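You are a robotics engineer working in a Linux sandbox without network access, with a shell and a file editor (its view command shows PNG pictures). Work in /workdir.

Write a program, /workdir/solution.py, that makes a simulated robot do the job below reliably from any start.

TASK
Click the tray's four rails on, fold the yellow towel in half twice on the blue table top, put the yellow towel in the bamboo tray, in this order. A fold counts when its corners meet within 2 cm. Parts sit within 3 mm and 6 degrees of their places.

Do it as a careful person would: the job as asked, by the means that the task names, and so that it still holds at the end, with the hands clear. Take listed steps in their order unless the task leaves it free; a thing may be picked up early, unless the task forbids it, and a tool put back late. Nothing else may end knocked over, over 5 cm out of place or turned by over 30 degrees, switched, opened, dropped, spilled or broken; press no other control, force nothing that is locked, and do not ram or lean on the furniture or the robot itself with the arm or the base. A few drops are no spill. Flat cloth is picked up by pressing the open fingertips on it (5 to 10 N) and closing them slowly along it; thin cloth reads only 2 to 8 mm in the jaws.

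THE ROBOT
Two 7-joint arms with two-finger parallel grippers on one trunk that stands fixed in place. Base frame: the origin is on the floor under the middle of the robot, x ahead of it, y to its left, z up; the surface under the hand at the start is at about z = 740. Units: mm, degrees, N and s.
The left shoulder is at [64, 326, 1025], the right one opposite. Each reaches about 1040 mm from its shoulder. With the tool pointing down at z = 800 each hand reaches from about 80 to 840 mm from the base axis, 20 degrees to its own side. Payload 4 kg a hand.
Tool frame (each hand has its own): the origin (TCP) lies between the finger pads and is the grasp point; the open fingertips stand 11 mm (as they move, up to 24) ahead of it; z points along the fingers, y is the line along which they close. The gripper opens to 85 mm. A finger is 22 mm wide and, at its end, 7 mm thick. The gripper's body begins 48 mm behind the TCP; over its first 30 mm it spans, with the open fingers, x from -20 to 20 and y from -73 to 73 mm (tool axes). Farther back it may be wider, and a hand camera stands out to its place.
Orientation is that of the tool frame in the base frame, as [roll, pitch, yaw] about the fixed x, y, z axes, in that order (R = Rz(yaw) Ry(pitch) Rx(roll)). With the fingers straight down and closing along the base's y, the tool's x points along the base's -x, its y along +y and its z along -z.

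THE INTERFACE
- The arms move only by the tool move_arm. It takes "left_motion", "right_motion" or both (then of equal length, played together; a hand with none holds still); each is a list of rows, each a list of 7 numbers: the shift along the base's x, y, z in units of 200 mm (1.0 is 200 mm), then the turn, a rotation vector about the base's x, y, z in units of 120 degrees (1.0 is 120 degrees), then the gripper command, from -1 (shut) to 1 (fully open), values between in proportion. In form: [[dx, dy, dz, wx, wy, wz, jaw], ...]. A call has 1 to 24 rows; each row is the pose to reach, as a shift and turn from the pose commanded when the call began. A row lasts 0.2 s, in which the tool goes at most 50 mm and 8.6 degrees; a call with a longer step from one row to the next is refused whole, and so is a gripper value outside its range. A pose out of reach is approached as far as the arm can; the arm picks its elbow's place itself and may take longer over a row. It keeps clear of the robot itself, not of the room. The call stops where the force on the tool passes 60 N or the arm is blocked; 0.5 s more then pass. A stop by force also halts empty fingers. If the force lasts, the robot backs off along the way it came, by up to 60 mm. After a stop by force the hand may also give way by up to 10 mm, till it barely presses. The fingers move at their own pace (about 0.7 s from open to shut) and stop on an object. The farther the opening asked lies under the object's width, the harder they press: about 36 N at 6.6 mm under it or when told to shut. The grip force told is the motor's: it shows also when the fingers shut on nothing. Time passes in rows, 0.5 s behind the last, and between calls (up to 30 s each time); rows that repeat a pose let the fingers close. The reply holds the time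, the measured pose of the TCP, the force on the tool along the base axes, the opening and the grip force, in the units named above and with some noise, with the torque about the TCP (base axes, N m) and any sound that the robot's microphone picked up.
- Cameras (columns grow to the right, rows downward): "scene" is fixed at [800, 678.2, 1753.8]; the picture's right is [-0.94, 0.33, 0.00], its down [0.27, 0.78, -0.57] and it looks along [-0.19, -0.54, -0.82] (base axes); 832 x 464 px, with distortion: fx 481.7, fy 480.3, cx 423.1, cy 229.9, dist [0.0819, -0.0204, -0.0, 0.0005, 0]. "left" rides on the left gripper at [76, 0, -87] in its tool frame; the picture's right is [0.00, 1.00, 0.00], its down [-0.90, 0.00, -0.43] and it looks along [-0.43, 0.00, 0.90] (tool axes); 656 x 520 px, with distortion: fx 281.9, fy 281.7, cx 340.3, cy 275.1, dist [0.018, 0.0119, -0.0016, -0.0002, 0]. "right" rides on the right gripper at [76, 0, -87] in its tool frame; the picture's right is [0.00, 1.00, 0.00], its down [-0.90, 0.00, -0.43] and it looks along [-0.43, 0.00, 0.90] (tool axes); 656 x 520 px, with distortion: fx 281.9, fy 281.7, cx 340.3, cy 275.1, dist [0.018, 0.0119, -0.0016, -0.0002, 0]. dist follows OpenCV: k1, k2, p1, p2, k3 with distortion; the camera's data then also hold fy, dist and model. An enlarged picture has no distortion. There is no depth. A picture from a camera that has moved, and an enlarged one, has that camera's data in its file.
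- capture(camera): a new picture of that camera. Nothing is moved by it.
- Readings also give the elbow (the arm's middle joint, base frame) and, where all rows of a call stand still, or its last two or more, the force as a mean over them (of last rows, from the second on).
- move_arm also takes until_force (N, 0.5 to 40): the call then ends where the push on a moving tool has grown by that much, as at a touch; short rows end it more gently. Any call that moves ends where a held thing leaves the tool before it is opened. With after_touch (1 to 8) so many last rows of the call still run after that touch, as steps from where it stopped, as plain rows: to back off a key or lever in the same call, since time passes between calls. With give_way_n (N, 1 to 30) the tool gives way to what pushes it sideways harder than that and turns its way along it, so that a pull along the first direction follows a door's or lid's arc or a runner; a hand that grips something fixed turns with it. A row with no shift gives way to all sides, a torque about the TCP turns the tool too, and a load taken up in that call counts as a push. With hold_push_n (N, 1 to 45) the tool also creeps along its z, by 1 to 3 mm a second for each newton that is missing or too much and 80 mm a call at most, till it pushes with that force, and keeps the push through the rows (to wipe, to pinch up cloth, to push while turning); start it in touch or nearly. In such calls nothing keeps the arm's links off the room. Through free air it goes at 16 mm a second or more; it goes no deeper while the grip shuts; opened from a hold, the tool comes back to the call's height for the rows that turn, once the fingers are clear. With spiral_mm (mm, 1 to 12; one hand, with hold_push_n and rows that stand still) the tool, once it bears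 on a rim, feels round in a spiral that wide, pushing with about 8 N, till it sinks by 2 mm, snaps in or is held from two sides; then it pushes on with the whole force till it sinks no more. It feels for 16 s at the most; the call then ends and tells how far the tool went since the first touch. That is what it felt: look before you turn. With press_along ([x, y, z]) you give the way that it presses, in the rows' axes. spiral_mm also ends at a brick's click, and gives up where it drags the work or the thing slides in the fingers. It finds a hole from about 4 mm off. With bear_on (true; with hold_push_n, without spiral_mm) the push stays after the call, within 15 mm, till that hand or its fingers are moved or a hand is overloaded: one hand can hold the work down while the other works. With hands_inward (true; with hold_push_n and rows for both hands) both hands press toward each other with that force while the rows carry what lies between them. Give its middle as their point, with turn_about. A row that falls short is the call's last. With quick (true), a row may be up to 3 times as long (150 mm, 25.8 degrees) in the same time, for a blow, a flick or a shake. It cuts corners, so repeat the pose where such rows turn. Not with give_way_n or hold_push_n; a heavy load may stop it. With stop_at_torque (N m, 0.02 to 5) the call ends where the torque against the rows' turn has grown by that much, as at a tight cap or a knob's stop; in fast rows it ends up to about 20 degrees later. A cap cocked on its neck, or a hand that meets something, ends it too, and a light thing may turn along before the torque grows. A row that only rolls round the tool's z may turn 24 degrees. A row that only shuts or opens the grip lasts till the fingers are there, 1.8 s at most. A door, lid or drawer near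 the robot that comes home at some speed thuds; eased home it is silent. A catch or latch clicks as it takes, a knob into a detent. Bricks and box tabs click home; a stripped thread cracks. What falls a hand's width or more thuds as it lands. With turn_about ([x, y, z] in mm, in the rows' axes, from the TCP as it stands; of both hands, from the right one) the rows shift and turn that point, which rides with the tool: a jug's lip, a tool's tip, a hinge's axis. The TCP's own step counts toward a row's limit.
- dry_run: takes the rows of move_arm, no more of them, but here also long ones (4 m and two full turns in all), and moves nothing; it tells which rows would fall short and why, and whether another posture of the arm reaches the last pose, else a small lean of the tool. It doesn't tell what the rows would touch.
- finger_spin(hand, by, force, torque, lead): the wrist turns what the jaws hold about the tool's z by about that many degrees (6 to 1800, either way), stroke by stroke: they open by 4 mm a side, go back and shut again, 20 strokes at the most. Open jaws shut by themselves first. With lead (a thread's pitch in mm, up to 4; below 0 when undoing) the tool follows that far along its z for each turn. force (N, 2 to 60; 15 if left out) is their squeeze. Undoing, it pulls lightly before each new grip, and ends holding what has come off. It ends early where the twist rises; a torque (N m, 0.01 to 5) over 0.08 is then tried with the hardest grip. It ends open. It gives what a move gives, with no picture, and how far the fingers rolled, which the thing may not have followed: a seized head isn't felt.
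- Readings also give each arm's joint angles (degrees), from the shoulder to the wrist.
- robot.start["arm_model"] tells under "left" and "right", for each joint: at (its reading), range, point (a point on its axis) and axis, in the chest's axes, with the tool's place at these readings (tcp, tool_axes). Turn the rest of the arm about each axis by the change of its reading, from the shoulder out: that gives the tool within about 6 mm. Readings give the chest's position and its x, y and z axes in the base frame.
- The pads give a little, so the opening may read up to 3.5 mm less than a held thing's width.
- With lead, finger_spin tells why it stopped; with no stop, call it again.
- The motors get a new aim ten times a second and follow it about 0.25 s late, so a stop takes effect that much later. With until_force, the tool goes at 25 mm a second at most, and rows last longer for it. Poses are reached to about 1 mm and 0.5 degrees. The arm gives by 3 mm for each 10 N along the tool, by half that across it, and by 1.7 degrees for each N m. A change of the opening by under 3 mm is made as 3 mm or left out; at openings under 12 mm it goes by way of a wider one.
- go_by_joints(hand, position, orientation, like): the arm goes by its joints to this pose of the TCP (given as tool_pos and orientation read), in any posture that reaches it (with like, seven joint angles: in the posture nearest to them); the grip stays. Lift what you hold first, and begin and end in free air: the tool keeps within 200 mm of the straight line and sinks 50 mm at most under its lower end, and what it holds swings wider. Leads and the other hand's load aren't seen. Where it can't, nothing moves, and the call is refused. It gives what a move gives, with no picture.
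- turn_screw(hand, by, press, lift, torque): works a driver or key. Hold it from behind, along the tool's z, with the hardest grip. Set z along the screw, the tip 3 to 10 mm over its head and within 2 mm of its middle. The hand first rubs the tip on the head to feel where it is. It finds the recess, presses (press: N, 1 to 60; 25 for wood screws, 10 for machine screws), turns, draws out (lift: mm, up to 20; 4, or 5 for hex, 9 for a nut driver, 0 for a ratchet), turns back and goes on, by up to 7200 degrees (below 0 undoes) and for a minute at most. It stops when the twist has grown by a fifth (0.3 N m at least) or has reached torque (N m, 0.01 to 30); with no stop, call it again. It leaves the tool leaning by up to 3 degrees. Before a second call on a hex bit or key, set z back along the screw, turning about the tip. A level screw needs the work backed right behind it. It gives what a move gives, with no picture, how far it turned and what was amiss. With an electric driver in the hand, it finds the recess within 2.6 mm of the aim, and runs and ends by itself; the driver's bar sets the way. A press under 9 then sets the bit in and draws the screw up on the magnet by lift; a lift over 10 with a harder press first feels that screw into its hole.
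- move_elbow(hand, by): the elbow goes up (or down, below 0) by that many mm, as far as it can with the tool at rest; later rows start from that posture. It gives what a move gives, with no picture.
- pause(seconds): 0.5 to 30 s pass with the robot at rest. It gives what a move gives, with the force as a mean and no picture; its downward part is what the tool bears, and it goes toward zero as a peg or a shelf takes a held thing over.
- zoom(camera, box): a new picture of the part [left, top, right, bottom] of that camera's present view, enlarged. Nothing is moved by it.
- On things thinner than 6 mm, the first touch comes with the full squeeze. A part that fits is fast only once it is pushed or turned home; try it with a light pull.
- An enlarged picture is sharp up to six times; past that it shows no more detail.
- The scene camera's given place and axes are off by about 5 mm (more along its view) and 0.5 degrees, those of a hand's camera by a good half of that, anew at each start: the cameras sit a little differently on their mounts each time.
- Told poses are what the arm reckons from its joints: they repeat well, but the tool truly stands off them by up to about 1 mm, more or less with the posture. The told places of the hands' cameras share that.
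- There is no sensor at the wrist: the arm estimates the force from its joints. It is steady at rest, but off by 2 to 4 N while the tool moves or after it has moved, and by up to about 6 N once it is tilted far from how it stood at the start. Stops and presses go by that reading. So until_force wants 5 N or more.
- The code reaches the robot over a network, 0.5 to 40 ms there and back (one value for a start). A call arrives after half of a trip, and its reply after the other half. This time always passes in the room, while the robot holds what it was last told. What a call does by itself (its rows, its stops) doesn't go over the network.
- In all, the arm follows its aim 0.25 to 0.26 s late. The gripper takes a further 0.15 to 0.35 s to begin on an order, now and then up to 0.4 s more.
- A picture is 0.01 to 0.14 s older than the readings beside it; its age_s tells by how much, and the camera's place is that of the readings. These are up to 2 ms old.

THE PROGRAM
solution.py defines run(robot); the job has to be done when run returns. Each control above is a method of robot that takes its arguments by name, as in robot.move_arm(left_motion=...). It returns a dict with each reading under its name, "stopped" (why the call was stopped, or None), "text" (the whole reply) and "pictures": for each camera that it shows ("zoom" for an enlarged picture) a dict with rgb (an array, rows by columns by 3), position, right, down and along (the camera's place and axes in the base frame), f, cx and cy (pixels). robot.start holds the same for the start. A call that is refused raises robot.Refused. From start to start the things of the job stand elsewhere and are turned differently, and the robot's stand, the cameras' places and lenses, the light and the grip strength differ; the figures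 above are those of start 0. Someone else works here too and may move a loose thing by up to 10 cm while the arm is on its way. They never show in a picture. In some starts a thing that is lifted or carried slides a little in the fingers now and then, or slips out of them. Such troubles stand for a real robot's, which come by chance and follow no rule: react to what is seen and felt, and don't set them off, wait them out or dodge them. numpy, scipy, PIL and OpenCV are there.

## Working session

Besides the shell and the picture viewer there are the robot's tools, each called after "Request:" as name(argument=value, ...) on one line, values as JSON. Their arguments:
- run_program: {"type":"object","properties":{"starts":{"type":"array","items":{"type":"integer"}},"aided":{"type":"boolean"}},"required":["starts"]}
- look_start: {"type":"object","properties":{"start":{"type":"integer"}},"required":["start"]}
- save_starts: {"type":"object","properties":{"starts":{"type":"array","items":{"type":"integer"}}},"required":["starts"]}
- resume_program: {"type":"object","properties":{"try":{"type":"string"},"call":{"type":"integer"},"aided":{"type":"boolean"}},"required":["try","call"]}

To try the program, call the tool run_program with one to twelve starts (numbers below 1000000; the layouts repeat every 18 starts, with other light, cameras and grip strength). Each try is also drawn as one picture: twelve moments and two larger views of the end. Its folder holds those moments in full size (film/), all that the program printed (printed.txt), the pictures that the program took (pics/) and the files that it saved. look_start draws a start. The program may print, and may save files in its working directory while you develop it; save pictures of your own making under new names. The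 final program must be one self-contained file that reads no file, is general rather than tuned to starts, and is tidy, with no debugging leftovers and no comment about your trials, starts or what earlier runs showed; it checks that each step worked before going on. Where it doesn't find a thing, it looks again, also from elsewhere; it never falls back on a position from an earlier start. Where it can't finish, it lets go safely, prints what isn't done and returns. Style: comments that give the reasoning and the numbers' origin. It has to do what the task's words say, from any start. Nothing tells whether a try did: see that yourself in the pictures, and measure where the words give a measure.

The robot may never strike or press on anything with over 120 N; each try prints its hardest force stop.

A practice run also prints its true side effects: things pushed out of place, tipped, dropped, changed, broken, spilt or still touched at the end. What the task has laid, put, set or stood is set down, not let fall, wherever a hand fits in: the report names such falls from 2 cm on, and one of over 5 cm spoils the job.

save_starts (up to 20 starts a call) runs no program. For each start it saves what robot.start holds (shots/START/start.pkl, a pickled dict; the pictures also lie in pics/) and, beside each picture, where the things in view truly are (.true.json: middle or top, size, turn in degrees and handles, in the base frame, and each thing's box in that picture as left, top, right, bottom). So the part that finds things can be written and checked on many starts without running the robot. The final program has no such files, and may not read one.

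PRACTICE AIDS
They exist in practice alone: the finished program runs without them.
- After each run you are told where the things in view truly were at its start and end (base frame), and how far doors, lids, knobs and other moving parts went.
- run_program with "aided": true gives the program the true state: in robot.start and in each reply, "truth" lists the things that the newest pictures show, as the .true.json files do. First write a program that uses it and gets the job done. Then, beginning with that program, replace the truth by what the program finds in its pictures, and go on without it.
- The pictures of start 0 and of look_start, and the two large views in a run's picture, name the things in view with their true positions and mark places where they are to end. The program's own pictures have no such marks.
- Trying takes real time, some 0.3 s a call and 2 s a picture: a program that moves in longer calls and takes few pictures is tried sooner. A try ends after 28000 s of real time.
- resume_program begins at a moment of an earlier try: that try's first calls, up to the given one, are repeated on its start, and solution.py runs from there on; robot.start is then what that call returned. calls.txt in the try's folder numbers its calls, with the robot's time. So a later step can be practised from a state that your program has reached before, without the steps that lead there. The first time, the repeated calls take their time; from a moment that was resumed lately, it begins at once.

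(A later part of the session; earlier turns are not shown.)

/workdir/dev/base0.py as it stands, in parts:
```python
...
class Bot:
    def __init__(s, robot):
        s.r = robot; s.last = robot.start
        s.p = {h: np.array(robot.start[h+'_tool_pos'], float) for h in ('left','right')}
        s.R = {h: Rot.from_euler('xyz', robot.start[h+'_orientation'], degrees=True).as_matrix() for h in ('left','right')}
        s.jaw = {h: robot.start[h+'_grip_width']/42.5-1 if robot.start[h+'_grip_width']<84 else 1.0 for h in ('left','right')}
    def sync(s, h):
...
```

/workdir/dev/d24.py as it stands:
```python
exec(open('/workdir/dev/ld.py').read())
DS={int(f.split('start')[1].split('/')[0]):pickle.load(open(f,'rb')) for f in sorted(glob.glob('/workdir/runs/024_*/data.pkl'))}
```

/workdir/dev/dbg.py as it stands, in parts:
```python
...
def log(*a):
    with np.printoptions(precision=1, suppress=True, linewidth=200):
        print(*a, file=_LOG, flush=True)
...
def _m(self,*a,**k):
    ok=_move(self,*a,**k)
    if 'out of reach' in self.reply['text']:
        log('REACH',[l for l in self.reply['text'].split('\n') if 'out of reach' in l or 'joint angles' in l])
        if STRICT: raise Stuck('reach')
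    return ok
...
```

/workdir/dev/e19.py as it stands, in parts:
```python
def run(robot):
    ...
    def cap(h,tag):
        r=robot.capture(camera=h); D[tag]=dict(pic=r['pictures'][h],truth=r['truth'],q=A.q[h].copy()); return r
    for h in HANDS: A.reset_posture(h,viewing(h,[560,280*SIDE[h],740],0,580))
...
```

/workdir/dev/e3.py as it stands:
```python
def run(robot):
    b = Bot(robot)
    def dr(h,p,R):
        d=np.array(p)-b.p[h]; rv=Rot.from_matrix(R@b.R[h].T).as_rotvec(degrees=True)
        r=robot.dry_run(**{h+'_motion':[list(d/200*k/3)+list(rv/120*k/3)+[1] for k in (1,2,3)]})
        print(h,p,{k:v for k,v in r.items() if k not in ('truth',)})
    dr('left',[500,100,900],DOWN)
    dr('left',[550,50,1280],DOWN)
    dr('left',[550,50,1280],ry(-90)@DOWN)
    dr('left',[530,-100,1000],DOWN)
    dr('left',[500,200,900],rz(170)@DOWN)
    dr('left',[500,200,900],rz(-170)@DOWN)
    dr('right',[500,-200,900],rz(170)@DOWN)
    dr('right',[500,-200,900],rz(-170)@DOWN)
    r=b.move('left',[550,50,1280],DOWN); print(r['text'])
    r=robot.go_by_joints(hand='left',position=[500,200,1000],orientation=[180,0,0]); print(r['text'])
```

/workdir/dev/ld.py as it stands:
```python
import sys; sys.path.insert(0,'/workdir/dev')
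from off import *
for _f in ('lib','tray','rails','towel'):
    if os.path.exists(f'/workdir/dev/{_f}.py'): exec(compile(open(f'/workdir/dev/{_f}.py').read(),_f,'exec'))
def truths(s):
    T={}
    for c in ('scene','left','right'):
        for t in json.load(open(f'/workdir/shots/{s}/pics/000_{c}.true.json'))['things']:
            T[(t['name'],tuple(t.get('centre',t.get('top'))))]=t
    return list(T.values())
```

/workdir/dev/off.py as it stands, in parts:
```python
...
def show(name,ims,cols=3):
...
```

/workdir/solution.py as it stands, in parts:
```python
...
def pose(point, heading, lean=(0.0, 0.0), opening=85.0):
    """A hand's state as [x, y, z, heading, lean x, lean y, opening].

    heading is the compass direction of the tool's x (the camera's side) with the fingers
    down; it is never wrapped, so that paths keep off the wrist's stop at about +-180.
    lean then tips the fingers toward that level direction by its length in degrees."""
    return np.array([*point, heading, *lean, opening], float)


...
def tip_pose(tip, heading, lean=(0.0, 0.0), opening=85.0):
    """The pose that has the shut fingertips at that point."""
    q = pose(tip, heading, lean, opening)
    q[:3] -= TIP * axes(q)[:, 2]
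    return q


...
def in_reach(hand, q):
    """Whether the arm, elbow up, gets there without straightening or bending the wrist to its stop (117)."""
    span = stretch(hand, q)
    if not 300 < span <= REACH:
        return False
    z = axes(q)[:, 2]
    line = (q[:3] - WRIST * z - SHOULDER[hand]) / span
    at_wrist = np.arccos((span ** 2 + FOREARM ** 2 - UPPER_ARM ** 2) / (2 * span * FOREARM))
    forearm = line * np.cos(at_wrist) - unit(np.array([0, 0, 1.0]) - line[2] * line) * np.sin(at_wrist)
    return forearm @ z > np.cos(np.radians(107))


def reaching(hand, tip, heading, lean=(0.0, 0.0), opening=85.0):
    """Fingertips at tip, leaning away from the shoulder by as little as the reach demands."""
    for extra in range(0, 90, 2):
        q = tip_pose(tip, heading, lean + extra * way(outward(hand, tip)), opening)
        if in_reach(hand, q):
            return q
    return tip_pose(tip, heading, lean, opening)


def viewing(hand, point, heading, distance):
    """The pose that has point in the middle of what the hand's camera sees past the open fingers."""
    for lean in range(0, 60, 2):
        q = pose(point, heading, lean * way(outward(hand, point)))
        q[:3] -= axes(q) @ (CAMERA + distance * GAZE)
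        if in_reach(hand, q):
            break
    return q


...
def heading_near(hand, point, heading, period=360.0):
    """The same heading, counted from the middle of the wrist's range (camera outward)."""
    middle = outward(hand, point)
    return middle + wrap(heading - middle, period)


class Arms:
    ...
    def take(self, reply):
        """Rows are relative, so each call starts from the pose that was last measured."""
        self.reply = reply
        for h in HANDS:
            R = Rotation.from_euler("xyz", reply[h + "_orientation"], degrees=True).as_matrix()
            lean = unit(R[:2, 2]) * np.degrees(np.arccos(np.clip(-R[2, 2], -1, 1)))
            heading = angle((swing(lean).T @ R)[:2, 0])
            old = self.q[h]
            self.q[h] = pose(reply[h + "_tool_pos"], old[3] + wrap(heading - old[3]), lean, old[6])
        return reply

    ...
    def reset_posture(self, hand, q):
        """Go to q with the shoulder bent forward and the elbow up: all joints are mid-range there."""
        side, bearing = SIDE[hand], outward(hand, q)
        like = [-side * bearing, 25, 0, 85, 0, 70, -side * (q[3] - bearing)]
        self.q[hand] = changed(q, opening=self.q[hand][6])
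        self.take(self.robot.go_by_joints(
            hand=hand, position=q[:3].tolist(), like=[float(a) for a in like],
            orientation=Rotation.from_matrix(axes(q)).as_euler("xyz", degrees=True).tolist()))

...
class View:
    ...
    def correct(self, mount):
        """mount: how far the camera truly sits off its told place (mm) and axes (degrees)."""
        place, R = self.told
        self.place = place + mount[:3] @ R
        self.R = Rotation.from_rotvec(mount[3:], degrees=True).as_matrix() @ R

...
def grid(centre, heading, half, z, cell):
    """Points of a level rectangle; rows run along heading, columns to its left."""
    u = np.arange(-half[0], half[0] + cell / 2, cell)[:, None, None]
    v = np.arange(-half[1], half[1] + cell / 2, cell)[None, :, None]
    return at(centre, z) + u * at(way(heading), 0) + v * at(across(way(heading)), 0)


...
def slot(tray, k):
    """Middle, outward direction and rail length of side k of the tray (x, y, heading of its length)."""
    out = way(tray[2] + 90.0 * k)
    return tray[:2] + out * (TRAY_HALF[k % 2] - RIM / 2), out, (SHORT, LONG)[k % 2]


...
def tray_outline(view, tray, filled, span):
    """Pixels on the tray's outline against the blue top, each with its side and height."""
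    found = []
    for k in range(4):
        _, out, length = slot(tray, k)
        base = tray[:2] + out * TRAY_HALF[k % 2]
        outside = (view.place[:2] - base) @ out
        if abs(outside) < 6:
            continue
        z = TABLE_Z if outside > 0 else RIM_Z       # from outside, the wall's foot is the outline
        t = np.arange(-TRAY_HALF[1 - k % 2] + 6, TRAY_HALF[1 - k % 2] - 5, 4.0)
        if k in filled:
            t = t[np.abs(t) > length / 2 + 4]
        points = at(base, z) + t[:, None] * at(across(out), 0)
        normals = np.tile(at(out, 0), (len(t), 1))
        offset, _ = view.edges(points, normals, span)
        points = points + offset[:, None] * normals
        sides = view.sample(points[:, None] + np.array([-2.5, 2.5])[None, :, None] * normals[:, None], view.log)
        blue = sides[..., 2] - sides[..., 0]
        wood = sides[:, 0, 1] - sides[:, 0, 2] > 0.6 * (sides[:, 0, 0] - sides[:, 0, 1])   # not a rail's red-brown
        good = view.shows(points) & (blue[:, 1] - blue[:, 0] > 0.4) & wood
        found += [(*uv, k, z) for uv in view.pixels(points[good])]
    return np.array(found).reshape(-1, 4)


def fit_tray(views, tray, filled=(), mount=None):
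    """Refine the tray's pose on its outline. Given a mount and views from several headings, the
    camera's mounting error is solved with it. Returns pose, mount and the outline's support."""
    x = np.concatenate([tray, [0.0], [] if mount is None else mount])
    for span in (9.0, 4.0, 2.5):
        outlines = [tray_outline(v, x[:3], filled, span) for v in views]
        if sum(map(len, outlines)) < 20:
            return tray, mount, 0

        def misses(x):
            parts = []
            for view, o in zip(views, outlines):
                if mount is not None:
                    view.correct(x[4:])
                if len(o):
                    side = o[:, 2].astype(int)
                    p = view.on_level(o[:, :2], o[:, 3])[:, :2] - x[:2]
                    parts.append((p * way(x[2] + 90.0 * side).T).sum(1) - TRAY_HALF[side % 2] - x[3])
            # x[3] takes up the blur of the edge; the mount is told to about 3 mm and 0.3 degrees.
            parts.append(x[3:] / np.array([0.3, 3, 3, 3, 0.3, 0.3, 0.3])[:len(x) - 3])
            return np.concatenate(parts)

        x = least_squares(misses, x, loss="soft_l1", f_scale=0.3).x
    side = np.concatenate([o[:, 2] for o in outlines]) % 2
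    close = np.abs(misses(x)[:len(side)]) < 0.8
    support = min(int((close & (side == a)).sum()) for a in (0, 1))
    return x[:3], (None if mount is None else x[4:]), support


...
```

```bash
cd /workdir && mkdir -p dev/old && cp dev/lib.py dev/tray.py dev/dbg.py dev/ex.py dev/old/ && mv dev/e[0-9]*.py dev/base0.py dev/old/ && cat > dev/lib.py <<'E'
from collections import namedtuple

import cv2
import numpy as np
from scipy import ndimage
from scipy.optimize import least_squares
from scipy.spatial.transform import Rotation

HANDS = ("left", "right")
OTHER = {"left": "right", "right": "left"}
SIDE = {"left": 1.0, "right": -1.0}
SHOULDER = {"left": np.array([64.0, 326.0, 1025.0]), "right": np.array([64.0, -326.0, 1025.0])}
UPPER_ARM, FOREARM, WRIST = 421.0, 314.0, 310.0     # from the arm model; WRIST ends at the TCP
REACH = 712.0                               # shoulder to wrist: 735 with a straight elbow, less a margin
TIP = 24.0                                  # nearly shut fingertips stand this far ahead of the TCP
CAMERA = np.array([76.0, 0.0, -87.0])       # a hand camera's place in the tool frame
GAZE = np.array([-0.125, 0.0, 0.992])       # halfway between the picture's top and the fingertips
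TABLE_Z = 740.0
TABLE_HALF = np.array([307.5, 480.0])       # of the blue top, along x and y
UP = np.array([0.0, 0.0, 1.0])


class Mishap(Exception):
    """A step went wrong in a way that a new look and another try may mend."""


class Stuck(Exception):
    """A step can't be done; the text says why."""


def unit(v):
    v = np.asarray(v, float)
    return v / max(np.linalg.norm(v), 1e-9)


def way(deg):
    return np.array([np.cos(np.radians(deg)), np.sin(np.radians(deg))])


def angle(v):
    return float(np.degrees(np.arctan2(v[1], v[0])))


def wrap(deg, period=360.0):
    return (deg + period / 2) % period - period / 2


def across(v):
    return np.array([-v[1], v[0]])


def at(xy, z):
    return np.array([xy[0], xy[1], z], float)


def dist(a, b):
    return float(np.linalg.norm(np.asarray(a, float) - np.asarray(b, float)))


def ramp(value, low, high):
    return np.clip((value - low) / (high - low), 0, 1)


def grid(centre, heading, half, z, cell):
    """Points of a level rectangle; rows run along heading, columns to its left."""
    u = np.arange(-half[0], half[0] + cell / 2, cell)[:, None, None]
    v = np.arange(-half[1], half[1] + cell / 2, cell)[None, :, None]
    return at(centre, z) + u * at(way(heading), 0) + v * at(across(way(heading)), 0)


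def disc(radius):
    return cv2.getStructuringElement(cv2.MORPH_ELLIPSE, (2 * int(round(radius)) + 1,) * 2)


def largest_patch(mask):
    labels, count = ndimage.label(mask)
    return labels == 1 + np.bincount(labels.ravel())[1:].argmax() if count else mask


# ---------------------------------------------------------------- poses

def pose(point, heading, lean=(0.0, 0.0), opening=85.0):
    """A hand's state as [x, y, z, heading, lean x, lean y, opening].

    heading is the compass direction of the tool's x (the camera's side) with the fingers
    down; it is never wrapped, so that paths keep off the wrist's stop at about +-180.
    lean then tips the fingers toward that level direction by its length in degrees."""
    return np.array([*point, heading, *lean, opening], float)


def swing(lean):
    return Rotation.from_rotvec([lean[1], -lean[0], 0.0], degrees=True).as_matrix()


def axes(q):
    c, s = way(q[3])
    return swing(q[4:6]) @ np.array([[c, s, 0.0], [s, -c, 0.0], [0.0, 0.0, -1.0]])


def changed(q, point=None, heading=None, lean=None, opening=None, shift=(0, 0, 0)):
    return pose((q[:3] if point is None else np.asarray(point, float)) + shift,
                q[3] if heading is None else heading, q[4:6] if lean is None else lean,
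                q[6] if opening is None else opening)


def tip_of(q):
    return q[:3] + TIP * axes(q)[:, 2]


def tip_pose(tip, heading, lean=(0.0, 0.0), opening=85.0):
    """The pose that has the shut fingertips at that point."""
    q = pose(tip, heading, lean, opening)
    q[:3] -= TIP * axes(q)[:, 2]
    return q


def in_reach(hand, q):
    """Whether the arm, elbow up, gets there without straightening or bending the wrist to its stop (117)."""
    z = axes(q)[:, 2]
    line = q[:3] - WRIST * z - SHOULDER[hand]
    span = np.linalg.norm(line)
    if not 300 < span <= REACH:
        return False
    line /= span
    at_wrist = np.arccos((span ** 2 + FOREARM ** 2 - UPPER_ARM ** 2) / (2 * span * FOREARM))
    forearm = line * np.cos(at_wrist) - unit(UP - line[2] * line) * np.sin(at_wrist)
    return forearm @ z > np.cos(np.radians(107))


def outward(hand, point):
    return angle(np.asarray(point[:2]) - SHOULDER[hand][:2])


def heading_near(hand, point, heading, period=360.0):
    """The same heading, counted from the middle of the wrist's range (camera outward)."""
    middle = outward(hand, point)
    return middle + wrap(heading - middle, period)


def reaching(hand, tip, heading, lean=(0.0, 0.0), opening=85.0):
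    """Fingertips at tip, leaning away from the shoulder by as little as the reach demands."""
    for extra in range(0, 90, 2):
        q = tip_pose(tip, heading, lean + extra * way(outward(hand, tip)), opening)
        if in_reach(hand, q):
            return q
    return tip_pose(tip, heading, lean, opening)


def viewing(hand, point, heading, distance):
    """The pose that has point in the middle of what the hand's camera sees past the open fingers."""
    for lean in range(0, 60, 2):
        q = pose(point, heading, lean * way(outward(hand, point)))
        q[:3] -= axes(q) @ (CAMERA + distance * GAZE)
        if in_reach(hand, q):
            break
    return q


def aside(hand):
    """Where an idle hand waits, clear of the other arm and of its camera's view."""
    return pose((400.0, 400.0 * SIDE[hand], 1020.0), 0.0)


# ---------------------------------------------------------------- pictures

class View:
    """A hand camera's picture, freed of distortion, with its colours measured against the blue top.

    red is log(R/G) and yellow is log(G/B), each less the top's own value, so that neither shade nor
    colour cast matters. Measured (red, yellow): top (0, 0), rail (0.45, 0.3), tray (0.4, 0.52),
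    towel (0.45, 0.9 and more), the towel's stripes (0.25, 0.3)."""

    def __init__(self, picture, mount, opening, tint=None):
        self.K = np.array([[picture["f"], 0, picture["cx"]],
                           [0, picture.get("fy", picture["f"]), picture["cy"]], [0, 0, 1.0]])
        self.told = (np.array(picture["position"], float),
                     np.array([picture["right"], picture["down"], picture["along"]], float))
        self.correct(mount)
        rows, cols = picture["rgb"].shape[:2]
        u, v = cv2.initUndistortRectifyMap(self.K, np.array(picture.get("dist", np.zeros(5)), float),
                                           None, self.K, (cols, rows), cv2.CV_32FC1)
        rgb = cv2.remap(picture["rgb"].astype(np.float32), u, v, cv2.INTER_LINEAR, None, cv2.BORDER_REPLICATE)
        self.log = np.log(cv2.GaussianBlur(rgb, (0, 0), 0.6) + 12.0)
        # The fingertips begin 0.10 to 0.16 below the optical axis, the knuckles 0.33 below it.
        side, low = np.abs(u - self.K[0, 2]) / self.K[0, 0], (v - self.K[1, 2]) / self.K[1, 1]
        gap = opening / 255.0
        fingers = (low > 0.07) & (side > gap - 0.03) & (side < gap + 0.16 + 1.2 * (low - 0.07))
        self.seen = (u > 1) & (u < cols - 2) & (v > 1) & (v < rows - 2) & ~fingers & (low < 0.30)
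        chroma = self.log[..., :2] - self.log[..., 1:]
        if tint is None:        # the top is the one large bluish thing in a first, wide view
            tint = chroma[self.seen][np.argsort(chroma[self.seen].sum(1))[self.seen.sum() // 8]]
        like_top = self.seen & (np.abs(chroma - tint).max(2) < 0.1)
        self.tint = np.median(chroma[like_top], axis=0) if like_top.sum() > 5000 else tint
        self.red, self.yellow = np.moveaxis(chroma - self.tint, 2, 0)
        self.blue = self.seen & (np.abs(self.red) < 0.14) & (np.abs(self.yellow) < 0.2)

    def correct(self, mount):
        """mount: how far the camera truly sits off its told place (mm) and axes (degrees)."""
        place, R = self.told
        self.place = place + mount[:3] @ R
        self.R = Rotation.from_rotvec(mount[3:], degrees=True).as_matrix() @ R

    def pixels(self, points):
        c = (np.asarray(points, float) - self.place) @ self.R.T @ self.K.T
        return np.clip(c[..., :2] / np.maximum(c[..., 2:], 1e-3), -5000, 5000)

    def on_level(self, pixels, z):
        rays = np.column_stack([pixels, np.ones(len(pixels))]) @ np.linalg.inv(self.K).T @ self.R
        return self.place + rays * ((z - self.place[2]) / rays[:, 2])[:, None]

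    def sample(self, points, image):
        """The image's values at a 2-d array of points; 0 outside the picture."""
        uv = self.pixels(points).astype(np.float32)
        return cv2.remap(image.astype(np.float32), uv[..., 0], uv[..., 1], cv2.INTER_LINEAR)

    def shows(self, points):
        return self.sample(points, self.seen) > 0.99

    def edges(self, points, normals, span):
        """For each point of an expected outline: how far out (mm) the colour changes most."""
        steps = np.linspace(-span, span, 41)
        line = points[:, None] + steps[None, :, None] * normals[:, None]
        profile = ndimage.gaussian_filter1d(self.sample(line, self.log), 1.0, axis=1)
        slope = np.linalg.norm(np.gradient(profile, steps, axis=1), axis=2)
        k = np.clip(slope.argmax(1), 1, len(steps) - 2)
        a, b, c = (slope[np.arange(len(k)), k + i] for i in (-1, 0, 1))
        between = np.clip(0.5 * (a - c) / np.minimum(a - 2 * b + c, -1e-6), -1, 1)
        return steps[k] + between * (steps[1] - steps[0])


# ---------------------------------------------------------------- the robot at its table

class Bench:
    """The arms and their cameras, with what is known of the table and the tray."""

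    def __init__(self, robot):
        self.robot = robot
        self.q = {h: pose((0, 0, 0), -180.0 * SIDE[h]) for h in HANDS}
        self.mount = {h: np.zeros(6) for h in HANDS}
        self.tint = {h: None for h in HANDS}
        self.table = None           # middle of the blue top
        self.tray = None            # x, y and the heading of its length
        self.tray_home = None       # where the tray is to go back to, once it has been pulled away
        self.filled = set()         # sides of the tray that have their rail
        self.take(robot.start)

    def take(self, reply):
        """Rows are relative, so each call starts from the pose that was last measured."""
        self.reply = reply
        for h in HANDS:
            R = Rotation.from_euler("xyz", reply[h + "_orientation"], degrees=True).as_matrix()
            lean = unit(R[:2, 2]) * np.degrees(np.arccos(np.clip(-R[2, 2], -1, 1)))
            heading = angle((swing(lean).T @ R)[:2, 0])
            old = self.q[h]
            self.q[h] = pose(reply[h + "_tool_pos"], old[3] + wrap(heading - old[3]), lean, old[6])

    def width(self, hand):
        return self.reply[hand + "_grip_width"]

    def rows(self, hand, states):
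        start = self.q[hand]
        return [[*((q[:3] - start[:3]) / 200.0),
                 *(Rotation.from_matrix(axes(q) @ axes(start).T).as_rotvec(degrees=True) / 120.0),
                 float(np.clip(q[6] / 42.5 - 1, -1, 1))] for q in states]

    def move(self, step=42.0, turn=7.5, rest=0, **goals):
        """Go through one pose or a list of poses for each hand named, in rows of at most step mm and
        turn degrees; other keywords go to move_arm. Tells whether a touch that was asked for ended it."""
        paths = {h: np.atleast_2d(goals.pop(h)) for h in HANDS if h in goals}
        states = {h: [] for h in paths}
        last = {h: self.q[h] for h in paths}
        for k in range(len(next(iter(paths.values())))):
            gaps = [paths[h][k] - last[h] for h in paths]
            n = int(np.ceil(max(max(np.linalg.norm(g[:3]) / step, np.linalg.norm(g[3:6]) / turn, 1)
                                for g in gaps)))
            for h, gap in zip(paths, gaps):
                states[h] += [last[h] + gap * (i + 1) / n for i in range(n)]
                last[h] = paths[h][k]
        for h in paths:
            states[h] += [last[h]] * rest
        total = len(states[h])
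        size = int(np.ceil(total / np.ceil(total / 20)))
        for i in range(0, total, size):
            part = {h: states[h][i:i + size] for h in paths}
            try:
                reply = self.robot.move_arm(**{h + "_motion": self.rows(h, part[h]) for h in paths}, **goals)
            except self.robot.Refused as refusal:
                raise Mishap(f"a move was refused: {refusal}")
            for h in paths:
                self.q[h] = part[h][-1].copy()
            self.take(reply)
            if reply["stopped"] and "as much as was asked" in reply["stopped"]:
                return True
            if reply["stopped"] and "spiral_mm" not in goals:
                raise Mishap(reply["stopped"])
            if "out of reach" in reply["text"]:
                raise Mishap("a pose was out of reach")
        return False

    def reset_posture(self, hand, q):
        """Go to q with the shoulder bent forward and the elbow up: all joints are mid-range there."""
        side, bearing = SIDE[hand], outward(hand, q)
        like = [-side * bearing, 25, 0, 85, 0, 70, -side * (q[3] - bearing)]
        reply = self.robot.go_by_joints(
            hand=hand, position=q[:3].tolist(), like=[float(a) for a in like],
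            orientation=Rotation.from_matrix(axes(q)).as_euler("xyz", degrees=True).tolist())
        self.q[hand] = changed(q, opening=self.q[hand][6])
        self.take(reply)

    def grip(self, hand, opening):
        self.move(**{hand: changed(self.q[hand], opening=opening)})

    def lift(self, hand, z):
        """Straight up to z at least, leaning only if the reach demands it."""
        q = self.q[hand]
        if q[2] < z:
            self.move(**{hand: reaching(hand, tip_of(q) + (z - q[2]) * UP, q[3], q[4:6], q[6])})

    def look(self, hand):
        picture = self.robot.capture(camera=hand)["pictures"][hand]
        view = View(picture, self.mount[hand], self.width(hand), self.tint[hand])
        self.tint[hand] = view.tint
        return view

    def look_at(self, hand, xy, distance, heading=0.0):
        """A picture of that place on the table, with the other hand out of the way."""
        self.move(**{hand: viewing(hand, at(xy, TABLE_Z), heading, distance), OTHER[hand]: aside(OTHER[hand])})
        return self.look(hand)

    def inside(self, xy):
        """How far xy lies within the edges of the blue top."""
        return (TABLE_HALF - np.abs(np.asarray(xy)[..., :2] - self.table)).min(-1)


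def find_table(views):
    """The middle of the top's rectangle that takes in the most blue and the least else."""
    cell = 4.0
    level = grid((620.0, 0.0), 0, (700, 900), TABLE_Z, cell)
    votes = sum(v.sample(level, 2.0 * largest_patch(v.blue) - v.seen) for v in views)
    score = ndimage.uniform_filter(votes, np.round(2 * TABLE_HALF / cell), mode="constant")
    return level[np.unravel_index(score.argmax(), score.shape)][:2]
E
cat > dev/tray.py <<'E'


# ---------------------------------------------------------------- seeing the tray

TRAY_HALF = np.array([150.0, 113.0])     # outer half length and half width
RIM = 14.0                               # width of the rim; the pins stand on its middle line
RIM_Z, PIN_Z, FLOOR_Z = 766.0, 776.0, 748.0
LONG, SHORT = 210.0, 140.0               # the rails' lengths


def slot(tray, k):
    """Middle, outward direction and rail length of side k of the tray (x, y, heading of its length)."""
    out = way(tray[2] + 90.0 * k)
    return tray[:2] + out * (TRAY_HALF[k % 2] - RIM / 2), out, (SHORT, LONG)[k % 2]


def search_tray(view, middle, reach):
    """The rectangle within reach of middle that has bamboo inside and, on most sides, none outside."""
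    cell, best = 3.0, (0.0, None)
    level = grid(middle, 0, (reach + 200, reach + 200), RIM_Z - 8, cell)
    wood = view.sample(level, ramp(view.red, 0.15, 0.3) * ramp(view.yellow - view.red, 0.5, 0.35) * view.seen)
    blue = view.sample(level, view.blue)
    n = len(level)
    length, width = np.round(2 * TRAY_HALF / cell).astype(int)
    for heading in np.arange(0.0, 180.0, 2.0):
        turn = cv2.getRotationMatrix2D(((n - 1) / 2, (n - 1) / 2), -heading, 1.0)
        w, b = cv2.warpAffine(wood, turn, (n, n)), cv2.warpAffine(blue, turn, (n, n))
        # The neighbouring table is wood too: only blue all round tells the tray from it.
        blue_within = cv2.blur(b, (width, length))
        ring = (cv2.blur(b, (width + 10, length + 10)) * (width + 10) * (length + 10)
                - blue_within * width * length) / (10 * (width + length + 10))
        score = (cv2.blur(w, (width, length)) - 4 * blue_within).clip(0) ** 2 * ring
        i, j = np.unravel_index(score.argmax(), score.shape)
        if score[i, j] > best[0]:
            u, v = (np.array([i, j]) - (n - 1) / 2) * cell
            best = (score[i, j], np.array([*(middle + u * way(heading) + v * across(way(heading))), heading]))
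    return best[1] if best[0] > 0.2 else None


def tray_outline(view, tray, filled, span):
    """Pixels on the tray's outline against the blue top, each with its side and height."""
    found = []
    for k in range(4):
        _, out, length = slot(tray, k)
        base = tray[:2] + out * TRAY_HALF[k % 2]
        outside = (view.place[:2] - base) @ out
        if abs(outside) < 6:
            continue
        z = TABLE_Z if outside > 0 else RIM_Z       # from outside, the wall's foot is the outline
        t = np.arange(-TRAY_HALF[1 - k % 2] + 6, TRAY_HALF[1 - k % 2] - 5, 3.0)
        if k in filled:
            t = t[np.abs(t) > length / 2 + 4]
        points = at(base, z) + t[:, None] * at(across(out), 0)
        normals = np.tile(at(out, 0), (len(t), 1))
        points = points + view.edges(points, normals, span)[:, None] * normals
        sides = points[:, None] + np.array([-2.5, 2.5])[None, :, None] * normals[:, None]
        red, yellow = view.sample(sides, view.red), view.sample(sides, view.yellow)
        bamboo = (yellow[:, 0] - red[:, 0] > -0.03) & (yellow[:, 0] - red[:, 0] < 0.35)
        good = view.shows(sides).all(1) & (red[:, 0] - red[:, 1] > 0.17) & bamboo
        found += [(*uv, k, z) for uv in view.pixels(points[good])]
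    return np.array(found).reshape(-1, 4)


def fit_tray(views, tray, filled, mount=None):
    """Refine the tray's pose on its outline. Given a mount and views from several headings, the
    camera's mounting error is solved with it. The pose is None if too little of the outline fits."""
    x = np.concatenate([tray, [0.0], [] if mount is None else mount])
    for span in (12.0, 5.0, 2.5):
        outlines = [tray_outline(v, x[:3], filled, span) for v in views]
        if sum(map(len, outlines)) < 20:
            return None, mount

        def misses(x):
            parts = []
            for view, o in zip(views, outlines):
                if mount is not None:
                    view.correct(x[4:])
                side = o[:, 2].astype(int)
                p = view.on_level(o[:, :2], o[:, 3])[:, :2] - x[:2]
                parts.append((p * way(x[2] + 90.0 * side).T).sum(1) - TRAY_HALF[side % 2] - x[3])
            # x[3] takes up the blur of the edge; the mount is told to about 3 mm and 0.3 degrees.
            parts.append(x[3:] / np.array([0.3, 3, 3, 3, 0.3, 0.3, 0.3])[:len(x) - 3])
            return np.concatenate(parts)

        x = least_squares(misses, x, loss="soft_l1", f_scale=0.3).x
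    side = np.concatenate([o[:, 2] for o in outlines]) % 2
    close = np.abs(misses(x)[:len(side)]) < 0.8
    if close.mean() < 0.7 or min((close & (side == a)).sum() for a in (0, 1)) < 10:
        return None, mount
    return x[:3], (None if mount is None else x[4:])
E
cat > dev/rails.py <<'E'


# ---------------------------------------------------------------- seeing the rails

BAR_WIDE, BAR_THICK, POST = 15.0, 12.0, 14.0    # a bar, with a hollow round post under each end
POST_IN = 10.0                                  # a post's axis lies this far from the rail's end
UPRIGHT, LYING, OVERTURNED = 0.0, 90.0, 180.0   # a lying rail has its posts to the left of its heading
BAR_HEIGHT = {UPRIGHT: POST + BAR_THICK / 2, LYING: BAR_WIDE / 2, OVERTURNED: BAR_THICK / 2}

Rail = namedtuple("Rail", "middle heading length roll")     # middle: the bar's, in space


def seated_rail(tray, k):
    middle, out, length = slot(tray, k)
    return Rail(at(middle, RIM_Z + BAR_HEIGHT[UPRIGHT]), angle(across(out)), length, UPRIGHT)


def rail_mask(view, rail):
    """The picture's window round the rail, and the share of each of its pixels that the rail covers."""
    along = at(way(rail.heading), 0)
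    posts = np.sin(np.radians(rail.roll)) * np.cross(UP, along) - np.cos(np.radians(rail.roll)) * UP
    frame = np.array([along, posts, np.cross(along, posts)])
    bar = np.array([[i, j, k] for i in (-1, 1) for j in (-1, 1) for k in (-1, 1)]) * 0.5
    ring = BAR_WIDE / 2 * way(np.arange(0, 360, 30))
    post = np.array([[u, n, w] for n in (BAR_THICK / 2, BAR_THICK / 2 + POST) for u, w in ring.T])
    end = np.array([rail.length / 2 - POST_IN, 0, 0])
    parts = [view.pixels(rail.middle + p @ frame)
             for p in (bar * [rail.length, BAR_THICK, BAR_WIDE], post + end, post - end)]
    size = np.array(view.seen.shape[::-1])
    low = np.clip(np.vstack(parts).min(0) - 1, 0, size - 2).astype(int)
    high = np.clip(np.vstack(parts).max(0) + 2, low + 1, size).astype(int)
    fine = np.zeros(3 * (high - low)[::-1], np.uint8)       # drawn three times as fine as the picture
    for p in parts:
        cv2.fillConvexPoly(fine, cv2.convexHull(np.round((p - low) * 3 + 1).astype(np.int32)), 255)
    cover = cv2.resize(fine, None, fx=1 / 3, fy=1 / 3, interpolation=cv2.INTER_AREA) / np.float32(255)
    return np.s_[low[1]:high[1], low[0]:high[0]], cover


def rail_coloured(view):
    return ramp(view.red, 0.1, 0.3) * ramp(view.red - view.yellow, -0.04, 0.04) * view.seen


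def blank(evidence, view, rail):
    window, cover = rail_mask(view, rail)
    spot = np.zeros(evidence.shape, np.uint8)
    spot[window] = cover > 0
    evidence[cv2.dilate(spot, disc(3)) > 0] = -0.2


def rail_evidence(view, bench):
    """+1 where a pixel speaks for a loose rail, -1 against. Beyond the top's edge the furniture is as
    brown as a rail, so that colour counts for nothing there."""
    top = np.zeros(view.seen.shape, np.uint8)
    cv2.fillConvexPoly(top, cv2.convexHull(cv2.findNonZero(largest_patch(view.blue).astype(np.uint8))), 1)
    colour = rail_coloured(view)
    # Stripes in the shade of the towel's folds can look brown, but they are thinner than a rail.
    stripe = 5.0 * view.K[0, 0] / (view.place[2] - TABLE_Z)
    colour[cv2.morphologyEx((view.yellow - view.red > 0.25).astype(np.uint8), cv2.MORPH_CLOSE, disc(stripe)) > 0] = 0
    evidence = (colour * cv2.erode(top, disc(1)) - (1 - colour) * view.seen).astype(np.float32)
    for k in bench.filled:
        blank(evidence, view, seated_rail(bench.tray, k))
    return evidence


def rail_score(view, evidence, rail):
    """The evidence under the rail's outline, in square mm of the table, and as a share of the outline."""
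    window, cover = rail_mask(view, rail)
    total = float((evidence[window] * cover).sum())
    ray = rail.middle - view.place
    pixel = (ray @ view.R[2]) ** 3 / abs(ray[2]) / view.K[0, 0] ** 2
    return total * pixel, total / max(cover.sum(), 1.0)


def fit_rail(view, evidence, guess):
    """The rail near guess, in whichever way it lies, that explains the picture best."""
    def merit(rail):
        window, cover = rail_mask(view, rail)
        return (evidence[window] * cover).sum()

    fits = []
    for roll, turn in ((UPRIGHT, 0), (LYING, 0), (LYING, 180), (OVERTURNED, 0)):
        foot = guess.middle[2] - BAR_HEIGHT[guess.roll]
        rail = Rail(at(guess.middle, foot + BAR_HEIGHT[roll]), guess.heading + turn, guess.length, roll)
        best = merit(rail)
        for step in (6.0, 3.0, 1.5, 0.7):
            for _ in range(8):
                along = at(way(rail.heading), 0)
                tries = [rail._replace(middle=rail.middle + s * step * d)
                         for s in (1, -1) for d in (along, np.cross(UP, along))]
                tries += [rail._replace(heading=rail.heading + s * step * 0.6) for s in (1, -1)]
                merits = [merit(t) for t in tries]
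                if max(merits) <= best:
                    break
                best, rail = max(merits), tries[int(np.argmax(merits))]
        fits.append((best, rail))
    return max(fits, key=lambda fit: fit[0])[1]


def search_rail(view, evidence, middle, reach):
    """The rough place of the best rail within reach of middle: a bar, with or without posts at its side."""
    cell, best = 2.5, (-np.inf, None)
    flat = view.sample(grid(middle, 0, (reach + LONG / 2,) * 2, TABLE_Z + 12, cell), evidence)
    n = len(flat)
    for heading in np.arange(0.0, 180.0, 3.0):
        turned = cv2.warpAffine(flat, cv2.getRotationMatrix2D(((n - 1) / 2, (n - 1) / 2), -heading, 1.0), (n, n))
        post = cv2.boxFilter(turned, -1, (5, 5), normalize=False)
        for length in (SHORT, LONG):
            end = int((length / 2 - POST_IN) / cell)
            pair = np.roll(post, end, 0) + np.roll(post, -end, 0)
            score = (cv2.boxFilter(turned, -1, (5, int(length / cell) - 1), normalize=False)
                     + np.maximum(np.roll(pair, 5, 1), np.roll(pair, -5, 1)).clip(0))
            i, j = np.unravel_index(score.argmax(), score.shape)
            if score[i, j] > best[0]:
                u, v = (np.array([i, j]) - (n - 1) / 2) * cell
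                xy = middle + u * way(heading) + v * across(way(heading))
                best = (score[i, j], Rail(at(xy, TABLE_Z + BAR_HEIGHT[LYING]), heading, length, LYING))
    return best[1]


def find_rails(view, bench, middle, reach, most):
    """Loose rails, each with the share of it that shows plainly against the top or the tray."""
    evidence, found = rail_evidence(view, bench), []
    while len(found) < most:
        rail = fit_rail(view, evidence, search_rail(view, evidence, middle, reach))
        area, share = rail_score(view, evidence, rail)
        if area < 150:      # two posts alone show 400 square mm
            break
        found.append((rail, share))
        blank(evidence, view, rail)
    return found
E
python3 - <<'E'
exec(open('/workdir/dev/d24.py').read())
import time
class B: filled=set(); tray=None
for s,D in DS.items():
    Z=np.zeros(6); V={h:View(D['survey_'+h]['pic'],Z,85) for h in HANDS}
    tb=[t for k in D for t in D[k]['truth'] if 'blue' in t['name']][0]; c=find_table(V.values())
    T=[t for t in D['survey_right']['truth'] if 'bamboo' in t['name']][0]; T=np.array([*T['centre'][:2],(T['yaw']-90)%180])
    t0=time.time(); tr=search_tray(V['right'],c+[0,-300],300); t1=time.time()
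    v=View(D['tray_top']['pic'],Z,85,V['right'].tint); tr2=search_tray(v,tr[:2],100)
    f1,_=fit_tray([v],tr2,set())
    f,m=fit_tray([View(D[f'tray_{k}']['pic'],Z,85,V['right'].tint) for k in range(3)],f1,set(),Z)
    v.correct(m); f2,_=fit_tray([v],f,set())
    print(s,'table',c-tb['top'][:2],'tray',tr-T,tr2-T,f1-T,f-T,m,f2-f,round(t1-t0,1))
    R=[D[k]['t'] for k in D if k.startswith('rail')]
    def cmp(r):
        t=min(R,key=lambda t:dist(t['centre'][:2],r.middle[:2])); a=t['yaw']+(90 if 'long' in t['name'] else 0)
        m=r.middle[:2]+(7*across(way(r.heading)) if r.roll==90 else 0)
        return f"[{t['name'][0]}{t['tilt']}:{r.length:.0f}/{r.roll:.0f} {(m-t['centre'][:2]).round()} {wrap(r.heading-a,360 if r.roll==90 else 180):.0f}"
    t0=time.time(); F=find_rails(V['left'],B,c+[0,200],400,5)
    print('   ',*[cmp(r)+f' {sh:.2f}]' for r,sh in F],round(time.time()-t0,1))
    o=[]
    for k in D:
        if k.startswith('rail'):
            v=View(D[k]['pic'],Z,85,V['left'].tint); r,sh=find_rails(v,B,np.array(D[k]['t']['centre'][:2]),15,1)[0]; o.append(cmp(r)+f' {sh:.2f}]')
    print('   ',*o)
E
```

```text
22 table [-3. 13.] tray [ 2.   1.6 -1. ] [ 2.   1.6 -1. ] [ 3.   1.5 -0.1] [ 1.5  0.8 -0.1] [-0.1  0.4  2.9  0.  -0.1 -0. ] [-0.2  0.3  0. ] 0.1
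    [l0:210/0 [2. 3.] 0 0.86] [l90:210/90 [1. 5.] -179 0.73] [s90:210/180 [-127.   47.] -34 0.54] [s90:140/90 [-0.  2.] 0 0.68] [s90:210/90 [-103. -259.] -54 0.40] 0.6
    [l90:210/90 [1. 2.] -179 0.82] [l0:210/0 [3. 1.] 0 0.90] [s90:210/180 [-126.   44.] -33 0.72] [s90:210/180 [-102.  110.] -61 0.50]
25 table [-3. -7.] tray [-2.   1.9  1. ] [ 0.6 -1.5 -1. ] [ 2.8  0.8 -0.5] [-0.3  0.7 -0.4] [-0.7  3.6  1.9 -0.2  0.   0. ] [ 0.4  0.8 -0.1] 0.1
    [s90:210/0 [ -90. -136.] 19 1.00] [s90:210/0 [-107. -254.] 35 0.94] [l0:210/180 [-6.  2.] 0 0.82] [l90:210/90 [-2.  1.] -178 0.66] [s90:210/0 [-121.  206.] -12 0.66] 0.6
    [l0:210/180 [-7.  0.] 0 0.75] [l0:210/180 [-7.  2.] 0 0.86] [s90:140/90 [-4.  4.] -0 0.75] [s90:140/90 [5. 5.] -0 0.75]
26 table [-9. 11.] tray [ 2.4 -1.1  0. ] [-6.7  1.5  2. ] [1.6 0.9 0.7] [-0.2  1.2  0.6] [-1.3 -3.9  4.3  0.5 -0.  -0. ] [0.4 0.8 0.1] 0.1
    [l0:210/0 [-1.  1.] 0 0.91] [s90:210/0 [-136. -274.] 30 0.77] [l0:210/0 [-2.  2.] -0 0.82] [s90:140/90 [-2. -1.] 0 0.74] [s90:140/90 [-3. -2.] 0 0.81] 0.6
    [l0:210/0 [ 1. -1.] 0 0.81] [l0:210/0 [ 2. -1.] 0 0.93] [s90:140/90 [ 2. -1.] 0 0.91] [s90:140/90 [-2. -1.] -0 0.92]
27 table [-6. 17.] tray [-0.9  6.6  0. ] [-0.9  6.6  0. ] [-1.8  5.   0.3] [0.5 1.2 0.4] [ 1.3 -1.9  4.7 -0.2 -0.4 -0. ] [-0.1 -0.4  0.1] 0.1
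    [l0:210/180 [-1.  7.] 0 0.87] [s90:210/90 [ -78. -258.] -3 0.49] [l90:210/90 [2. 9.] 163 0.53] [s90:140/90 [1. 6.] -0 0.78] [s90:140/180 [4. 8.] 0 0.52] 0.6
    [l90:210/90 [-2.  5.] 162 0.60] [l0:210/180 [2. 6.] -0 0.92] [l0:210/180 [-6. 10.] -0 0.77] [s90:140/90 [ 4. -0.] 0 0.88]
28 table [0. 7.] tray [2.4 8.5 0. ] [ 2.4  8.5 -2. ] [ 0.5  2.3 -0.9] [-0.3 -0.1 -0.9] [ 1.   0.4  2.6 -0.1 -0.2 -0.1] [0.4 0.1 0. ] 0.1
    [l90:210/90 [ 1. -4.] 180 0.88] [l90:210/90 [ 0. -2.] -180 0.73] [s90:140/90 [-1. -5.] -1 0.74] [s0:140/180 [-5. -2.] -0 0.72] 0.6
    [l90:210/90 [-1. -2.] -180 0.90] [l90:210/90 [ 4. -0.] 180 0.94] [l90:210/90 [ 2. -1.] -180 0.72] [s90:140/90 [ 1. -3.] -0 0.89]
29 table [-3.  5.] tray [3.  0.1 0. ] [0.  0.2 0. ] [ 2.3 -1.7 -0.4] [ 0.4 -0.3 -0.2] [-1.   2.1 -2.8  0.1  0.   0.1] [-0.4 -0.1 -0.1] 0.1
    [l90:210/90 [-1.  2.] -180 0.68] [l90:210/90 [ 1. -1.] 179 0.83] [s90:210/180 [-100. -106.] -24 0.47] [s90:140/90 [-2. -2.] 0 0.53] [s90:140/90 [ 0. -0.] 0 0.82] 0.6
    [l90:210/90 [ 3. -1.] 179 0.90] [l90:210/90 [ 0. -4.] -180 0.94] [s90:140/90 [-1. -3.] 0 0.92] [s90:140/90 [1. 2.] 1 0.91]
30 table [-5.  3.] tray [ 5.3  1.7 -1. ] [ 2.3  1.  -1. ] [ 3.1  0.5 -0.2] [ 0.4 -0.2 -0.1] [ 0.5  2.   0.5  0.  -0.1  0. ] [ 0.5 -0.5 -0. ] 0.1
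    [l0:210/180 [-0.  2.] -0 0.89] [s90:140/90 [-1. -1.] 0 0.72] [s90:140/90 [-1. -1.] -0 0.77] [l90:210/90 [-2. -0.] 0 0.49] 0.6
    [l0:210/0 [-0.  1.] -0 0.91] [l0:210/180 [ 6. -2.] -0 0.86] [s90:140/90 [ 0. -1.] -0 0.89] [s90:140/90 [-0. -2.] -1 0.89]
31 table [-3. -7.] tray [-2.6 -2.8  1. ] [-5.2 -1.3 -1. ] [-0.8 -2.  -0.4] [ 0.9  0.1 -0.4] [-1.5 -0.6 -4.1  0.   0.1  0. ] [-0.   0.3  0. ] 0.1
    [l0:210/180 [-0.  2.] 0 0.85] [s90:140/90 [2. 1.] -1 0.70] [s90:140/90 [2. 0.] -1 0.74] [l90:210/90 [3. 1.] -177 0.33] 0.6
    [l0:210/180 [0. 2.] 0 0.95] [l0:210/180 [-1. -2.] 0 0.86] [s90:140/90 [ 2. -1.] -0 0.86] [s90:210/90 [-7. 32.] -1 0.33]
32 table [-2.  5.] tray [1.9 9.8 0. ] [-0.1  6.   0. ] [ 2.4  3.3 -0.4] [ 0.4 -0.3 -0.1] [ 1.1  2.4 -3.   0.  -0.4  0. ] [ 0.4 -0.4 -0. ] 0.1
    [s90:210/0 [ -97. -345.] -29 1.00] [s90:210/0 [-124. -404.] -19 0.79] [l90:210/90 [-2. -5.] -180 0.75] [l90:210/90 [ 0. -6.] -180 0.64] [s90:140/90 [-1. -3.] -1 0.75] 0.7
    [l90:210/90 [-0. -5.] -180 0.84] [l90:210/90 [-1. -5.] 180 0.86] [l90:210/90 [-1. -6.] 180 0.64] [s90:140/90 [-3. -1.] -0 0.85]
33 table [-5. 11.] tray [ 0.7 -5.2  0. ] [ 0.7 -5.2  0. ] [ 0.9 -3.9 -0.2] [ 1.  -1.1 -0.2] [-1.   0.5 -0.1 -0.1  0.3  0.1] [0.1 0.3 0.1] 0.1
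    [l90:210/90 [-1.  0.] -180 0.81] [l90:210/90 [0. 0.] 180 0.85] [s90:140/90 [-3. -0.] 0 0.63] [s90:210/90 [-23. -30.] 0 0.35] 0.7
    [l90:210/90 [-1. -0.] -180 0.92] [l90:210/90 [-1.  0.] -180 0.93] [s90:140/90 [ 0. -0.] 1 0.94] [s90:140/90 [ 2. -1.] 0 0.91]
34 table [-1. -5.] tray [4.1 3.8 0. ] [1.1 3.3 0. ] [3.5 2.  0.3] [ 0.4 -1.   0.3] [3.1 0.4 2.8 0.2 0.  0. ] [0.3 0.3 0. ] 0.1
    [l90:210/90 [ 3. -3.] -179 0.88] [l90:210/90 [ 3. -2.] -161 0.62] [s90:140/90 [ 3. -3.] 1 0.84] [s90:140/90 [ 4. -2.] 0 0.82] 0.7
    [l90:210/90 [-1. -2.] -162 0.76] [l90:210/90 [ 2. -2.] -180 0.92] [l90:210/90 [ 1. -2.] -180 0.81] [s90:140/90 [4. 1.] 0 0.90]
35 table [-7.  9.] tray [-1.   4.7  0. ] [-0.9  1.7  0. ] [-1.2  2.8  0.4] [0.5 1.2 0.5] [ 1.5 -0.5 -1.7 -0.1  0.   0. ] [ 0.4  0.5 -0.1] 0.2
    [l90:210/90 [3. 0.] -180 0.75] [l90:210/90 [ 4. -1.] -180 0.84] [s90:140/90 [ 5. -1.] -0 0.81] [s0:140/180 [ 1. -1.] 0 0.74] 0.7
    [l90:210/90 [3. 1.] -180 0.91] [l90:210/90 [ 2. -1.] -179 0.93] [l90:210/90 [2. 0.] -180 0.75] [s90:140/90 [1. 2.] 0 0.91]
```

```bash
cd /workdir && python3 - <<'E'
exec(open('/workdir/dev/d24.py').read())
class B: filled=set(); tray=None
ims=[]
for s in (22,25,27,32):
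    D=DS[s]; Z=np.zeros(6)
    v=View(D['survey_left']['pic'],Z,85); ims+=[(np.exp(v.log)-12).clip(0,255)[:380],(rail_evidence(v,B)*127+128)[:380],np.clip((v.red-v.yellow)*400+128,0,255)[:380]]
    print(v.tint)
show('m',ims,3)
E
```

```text
[-0.2 -0.1]
[-0.2 -0.1]
[-0.1 -0.1]
[-0.2 -0.2]
```

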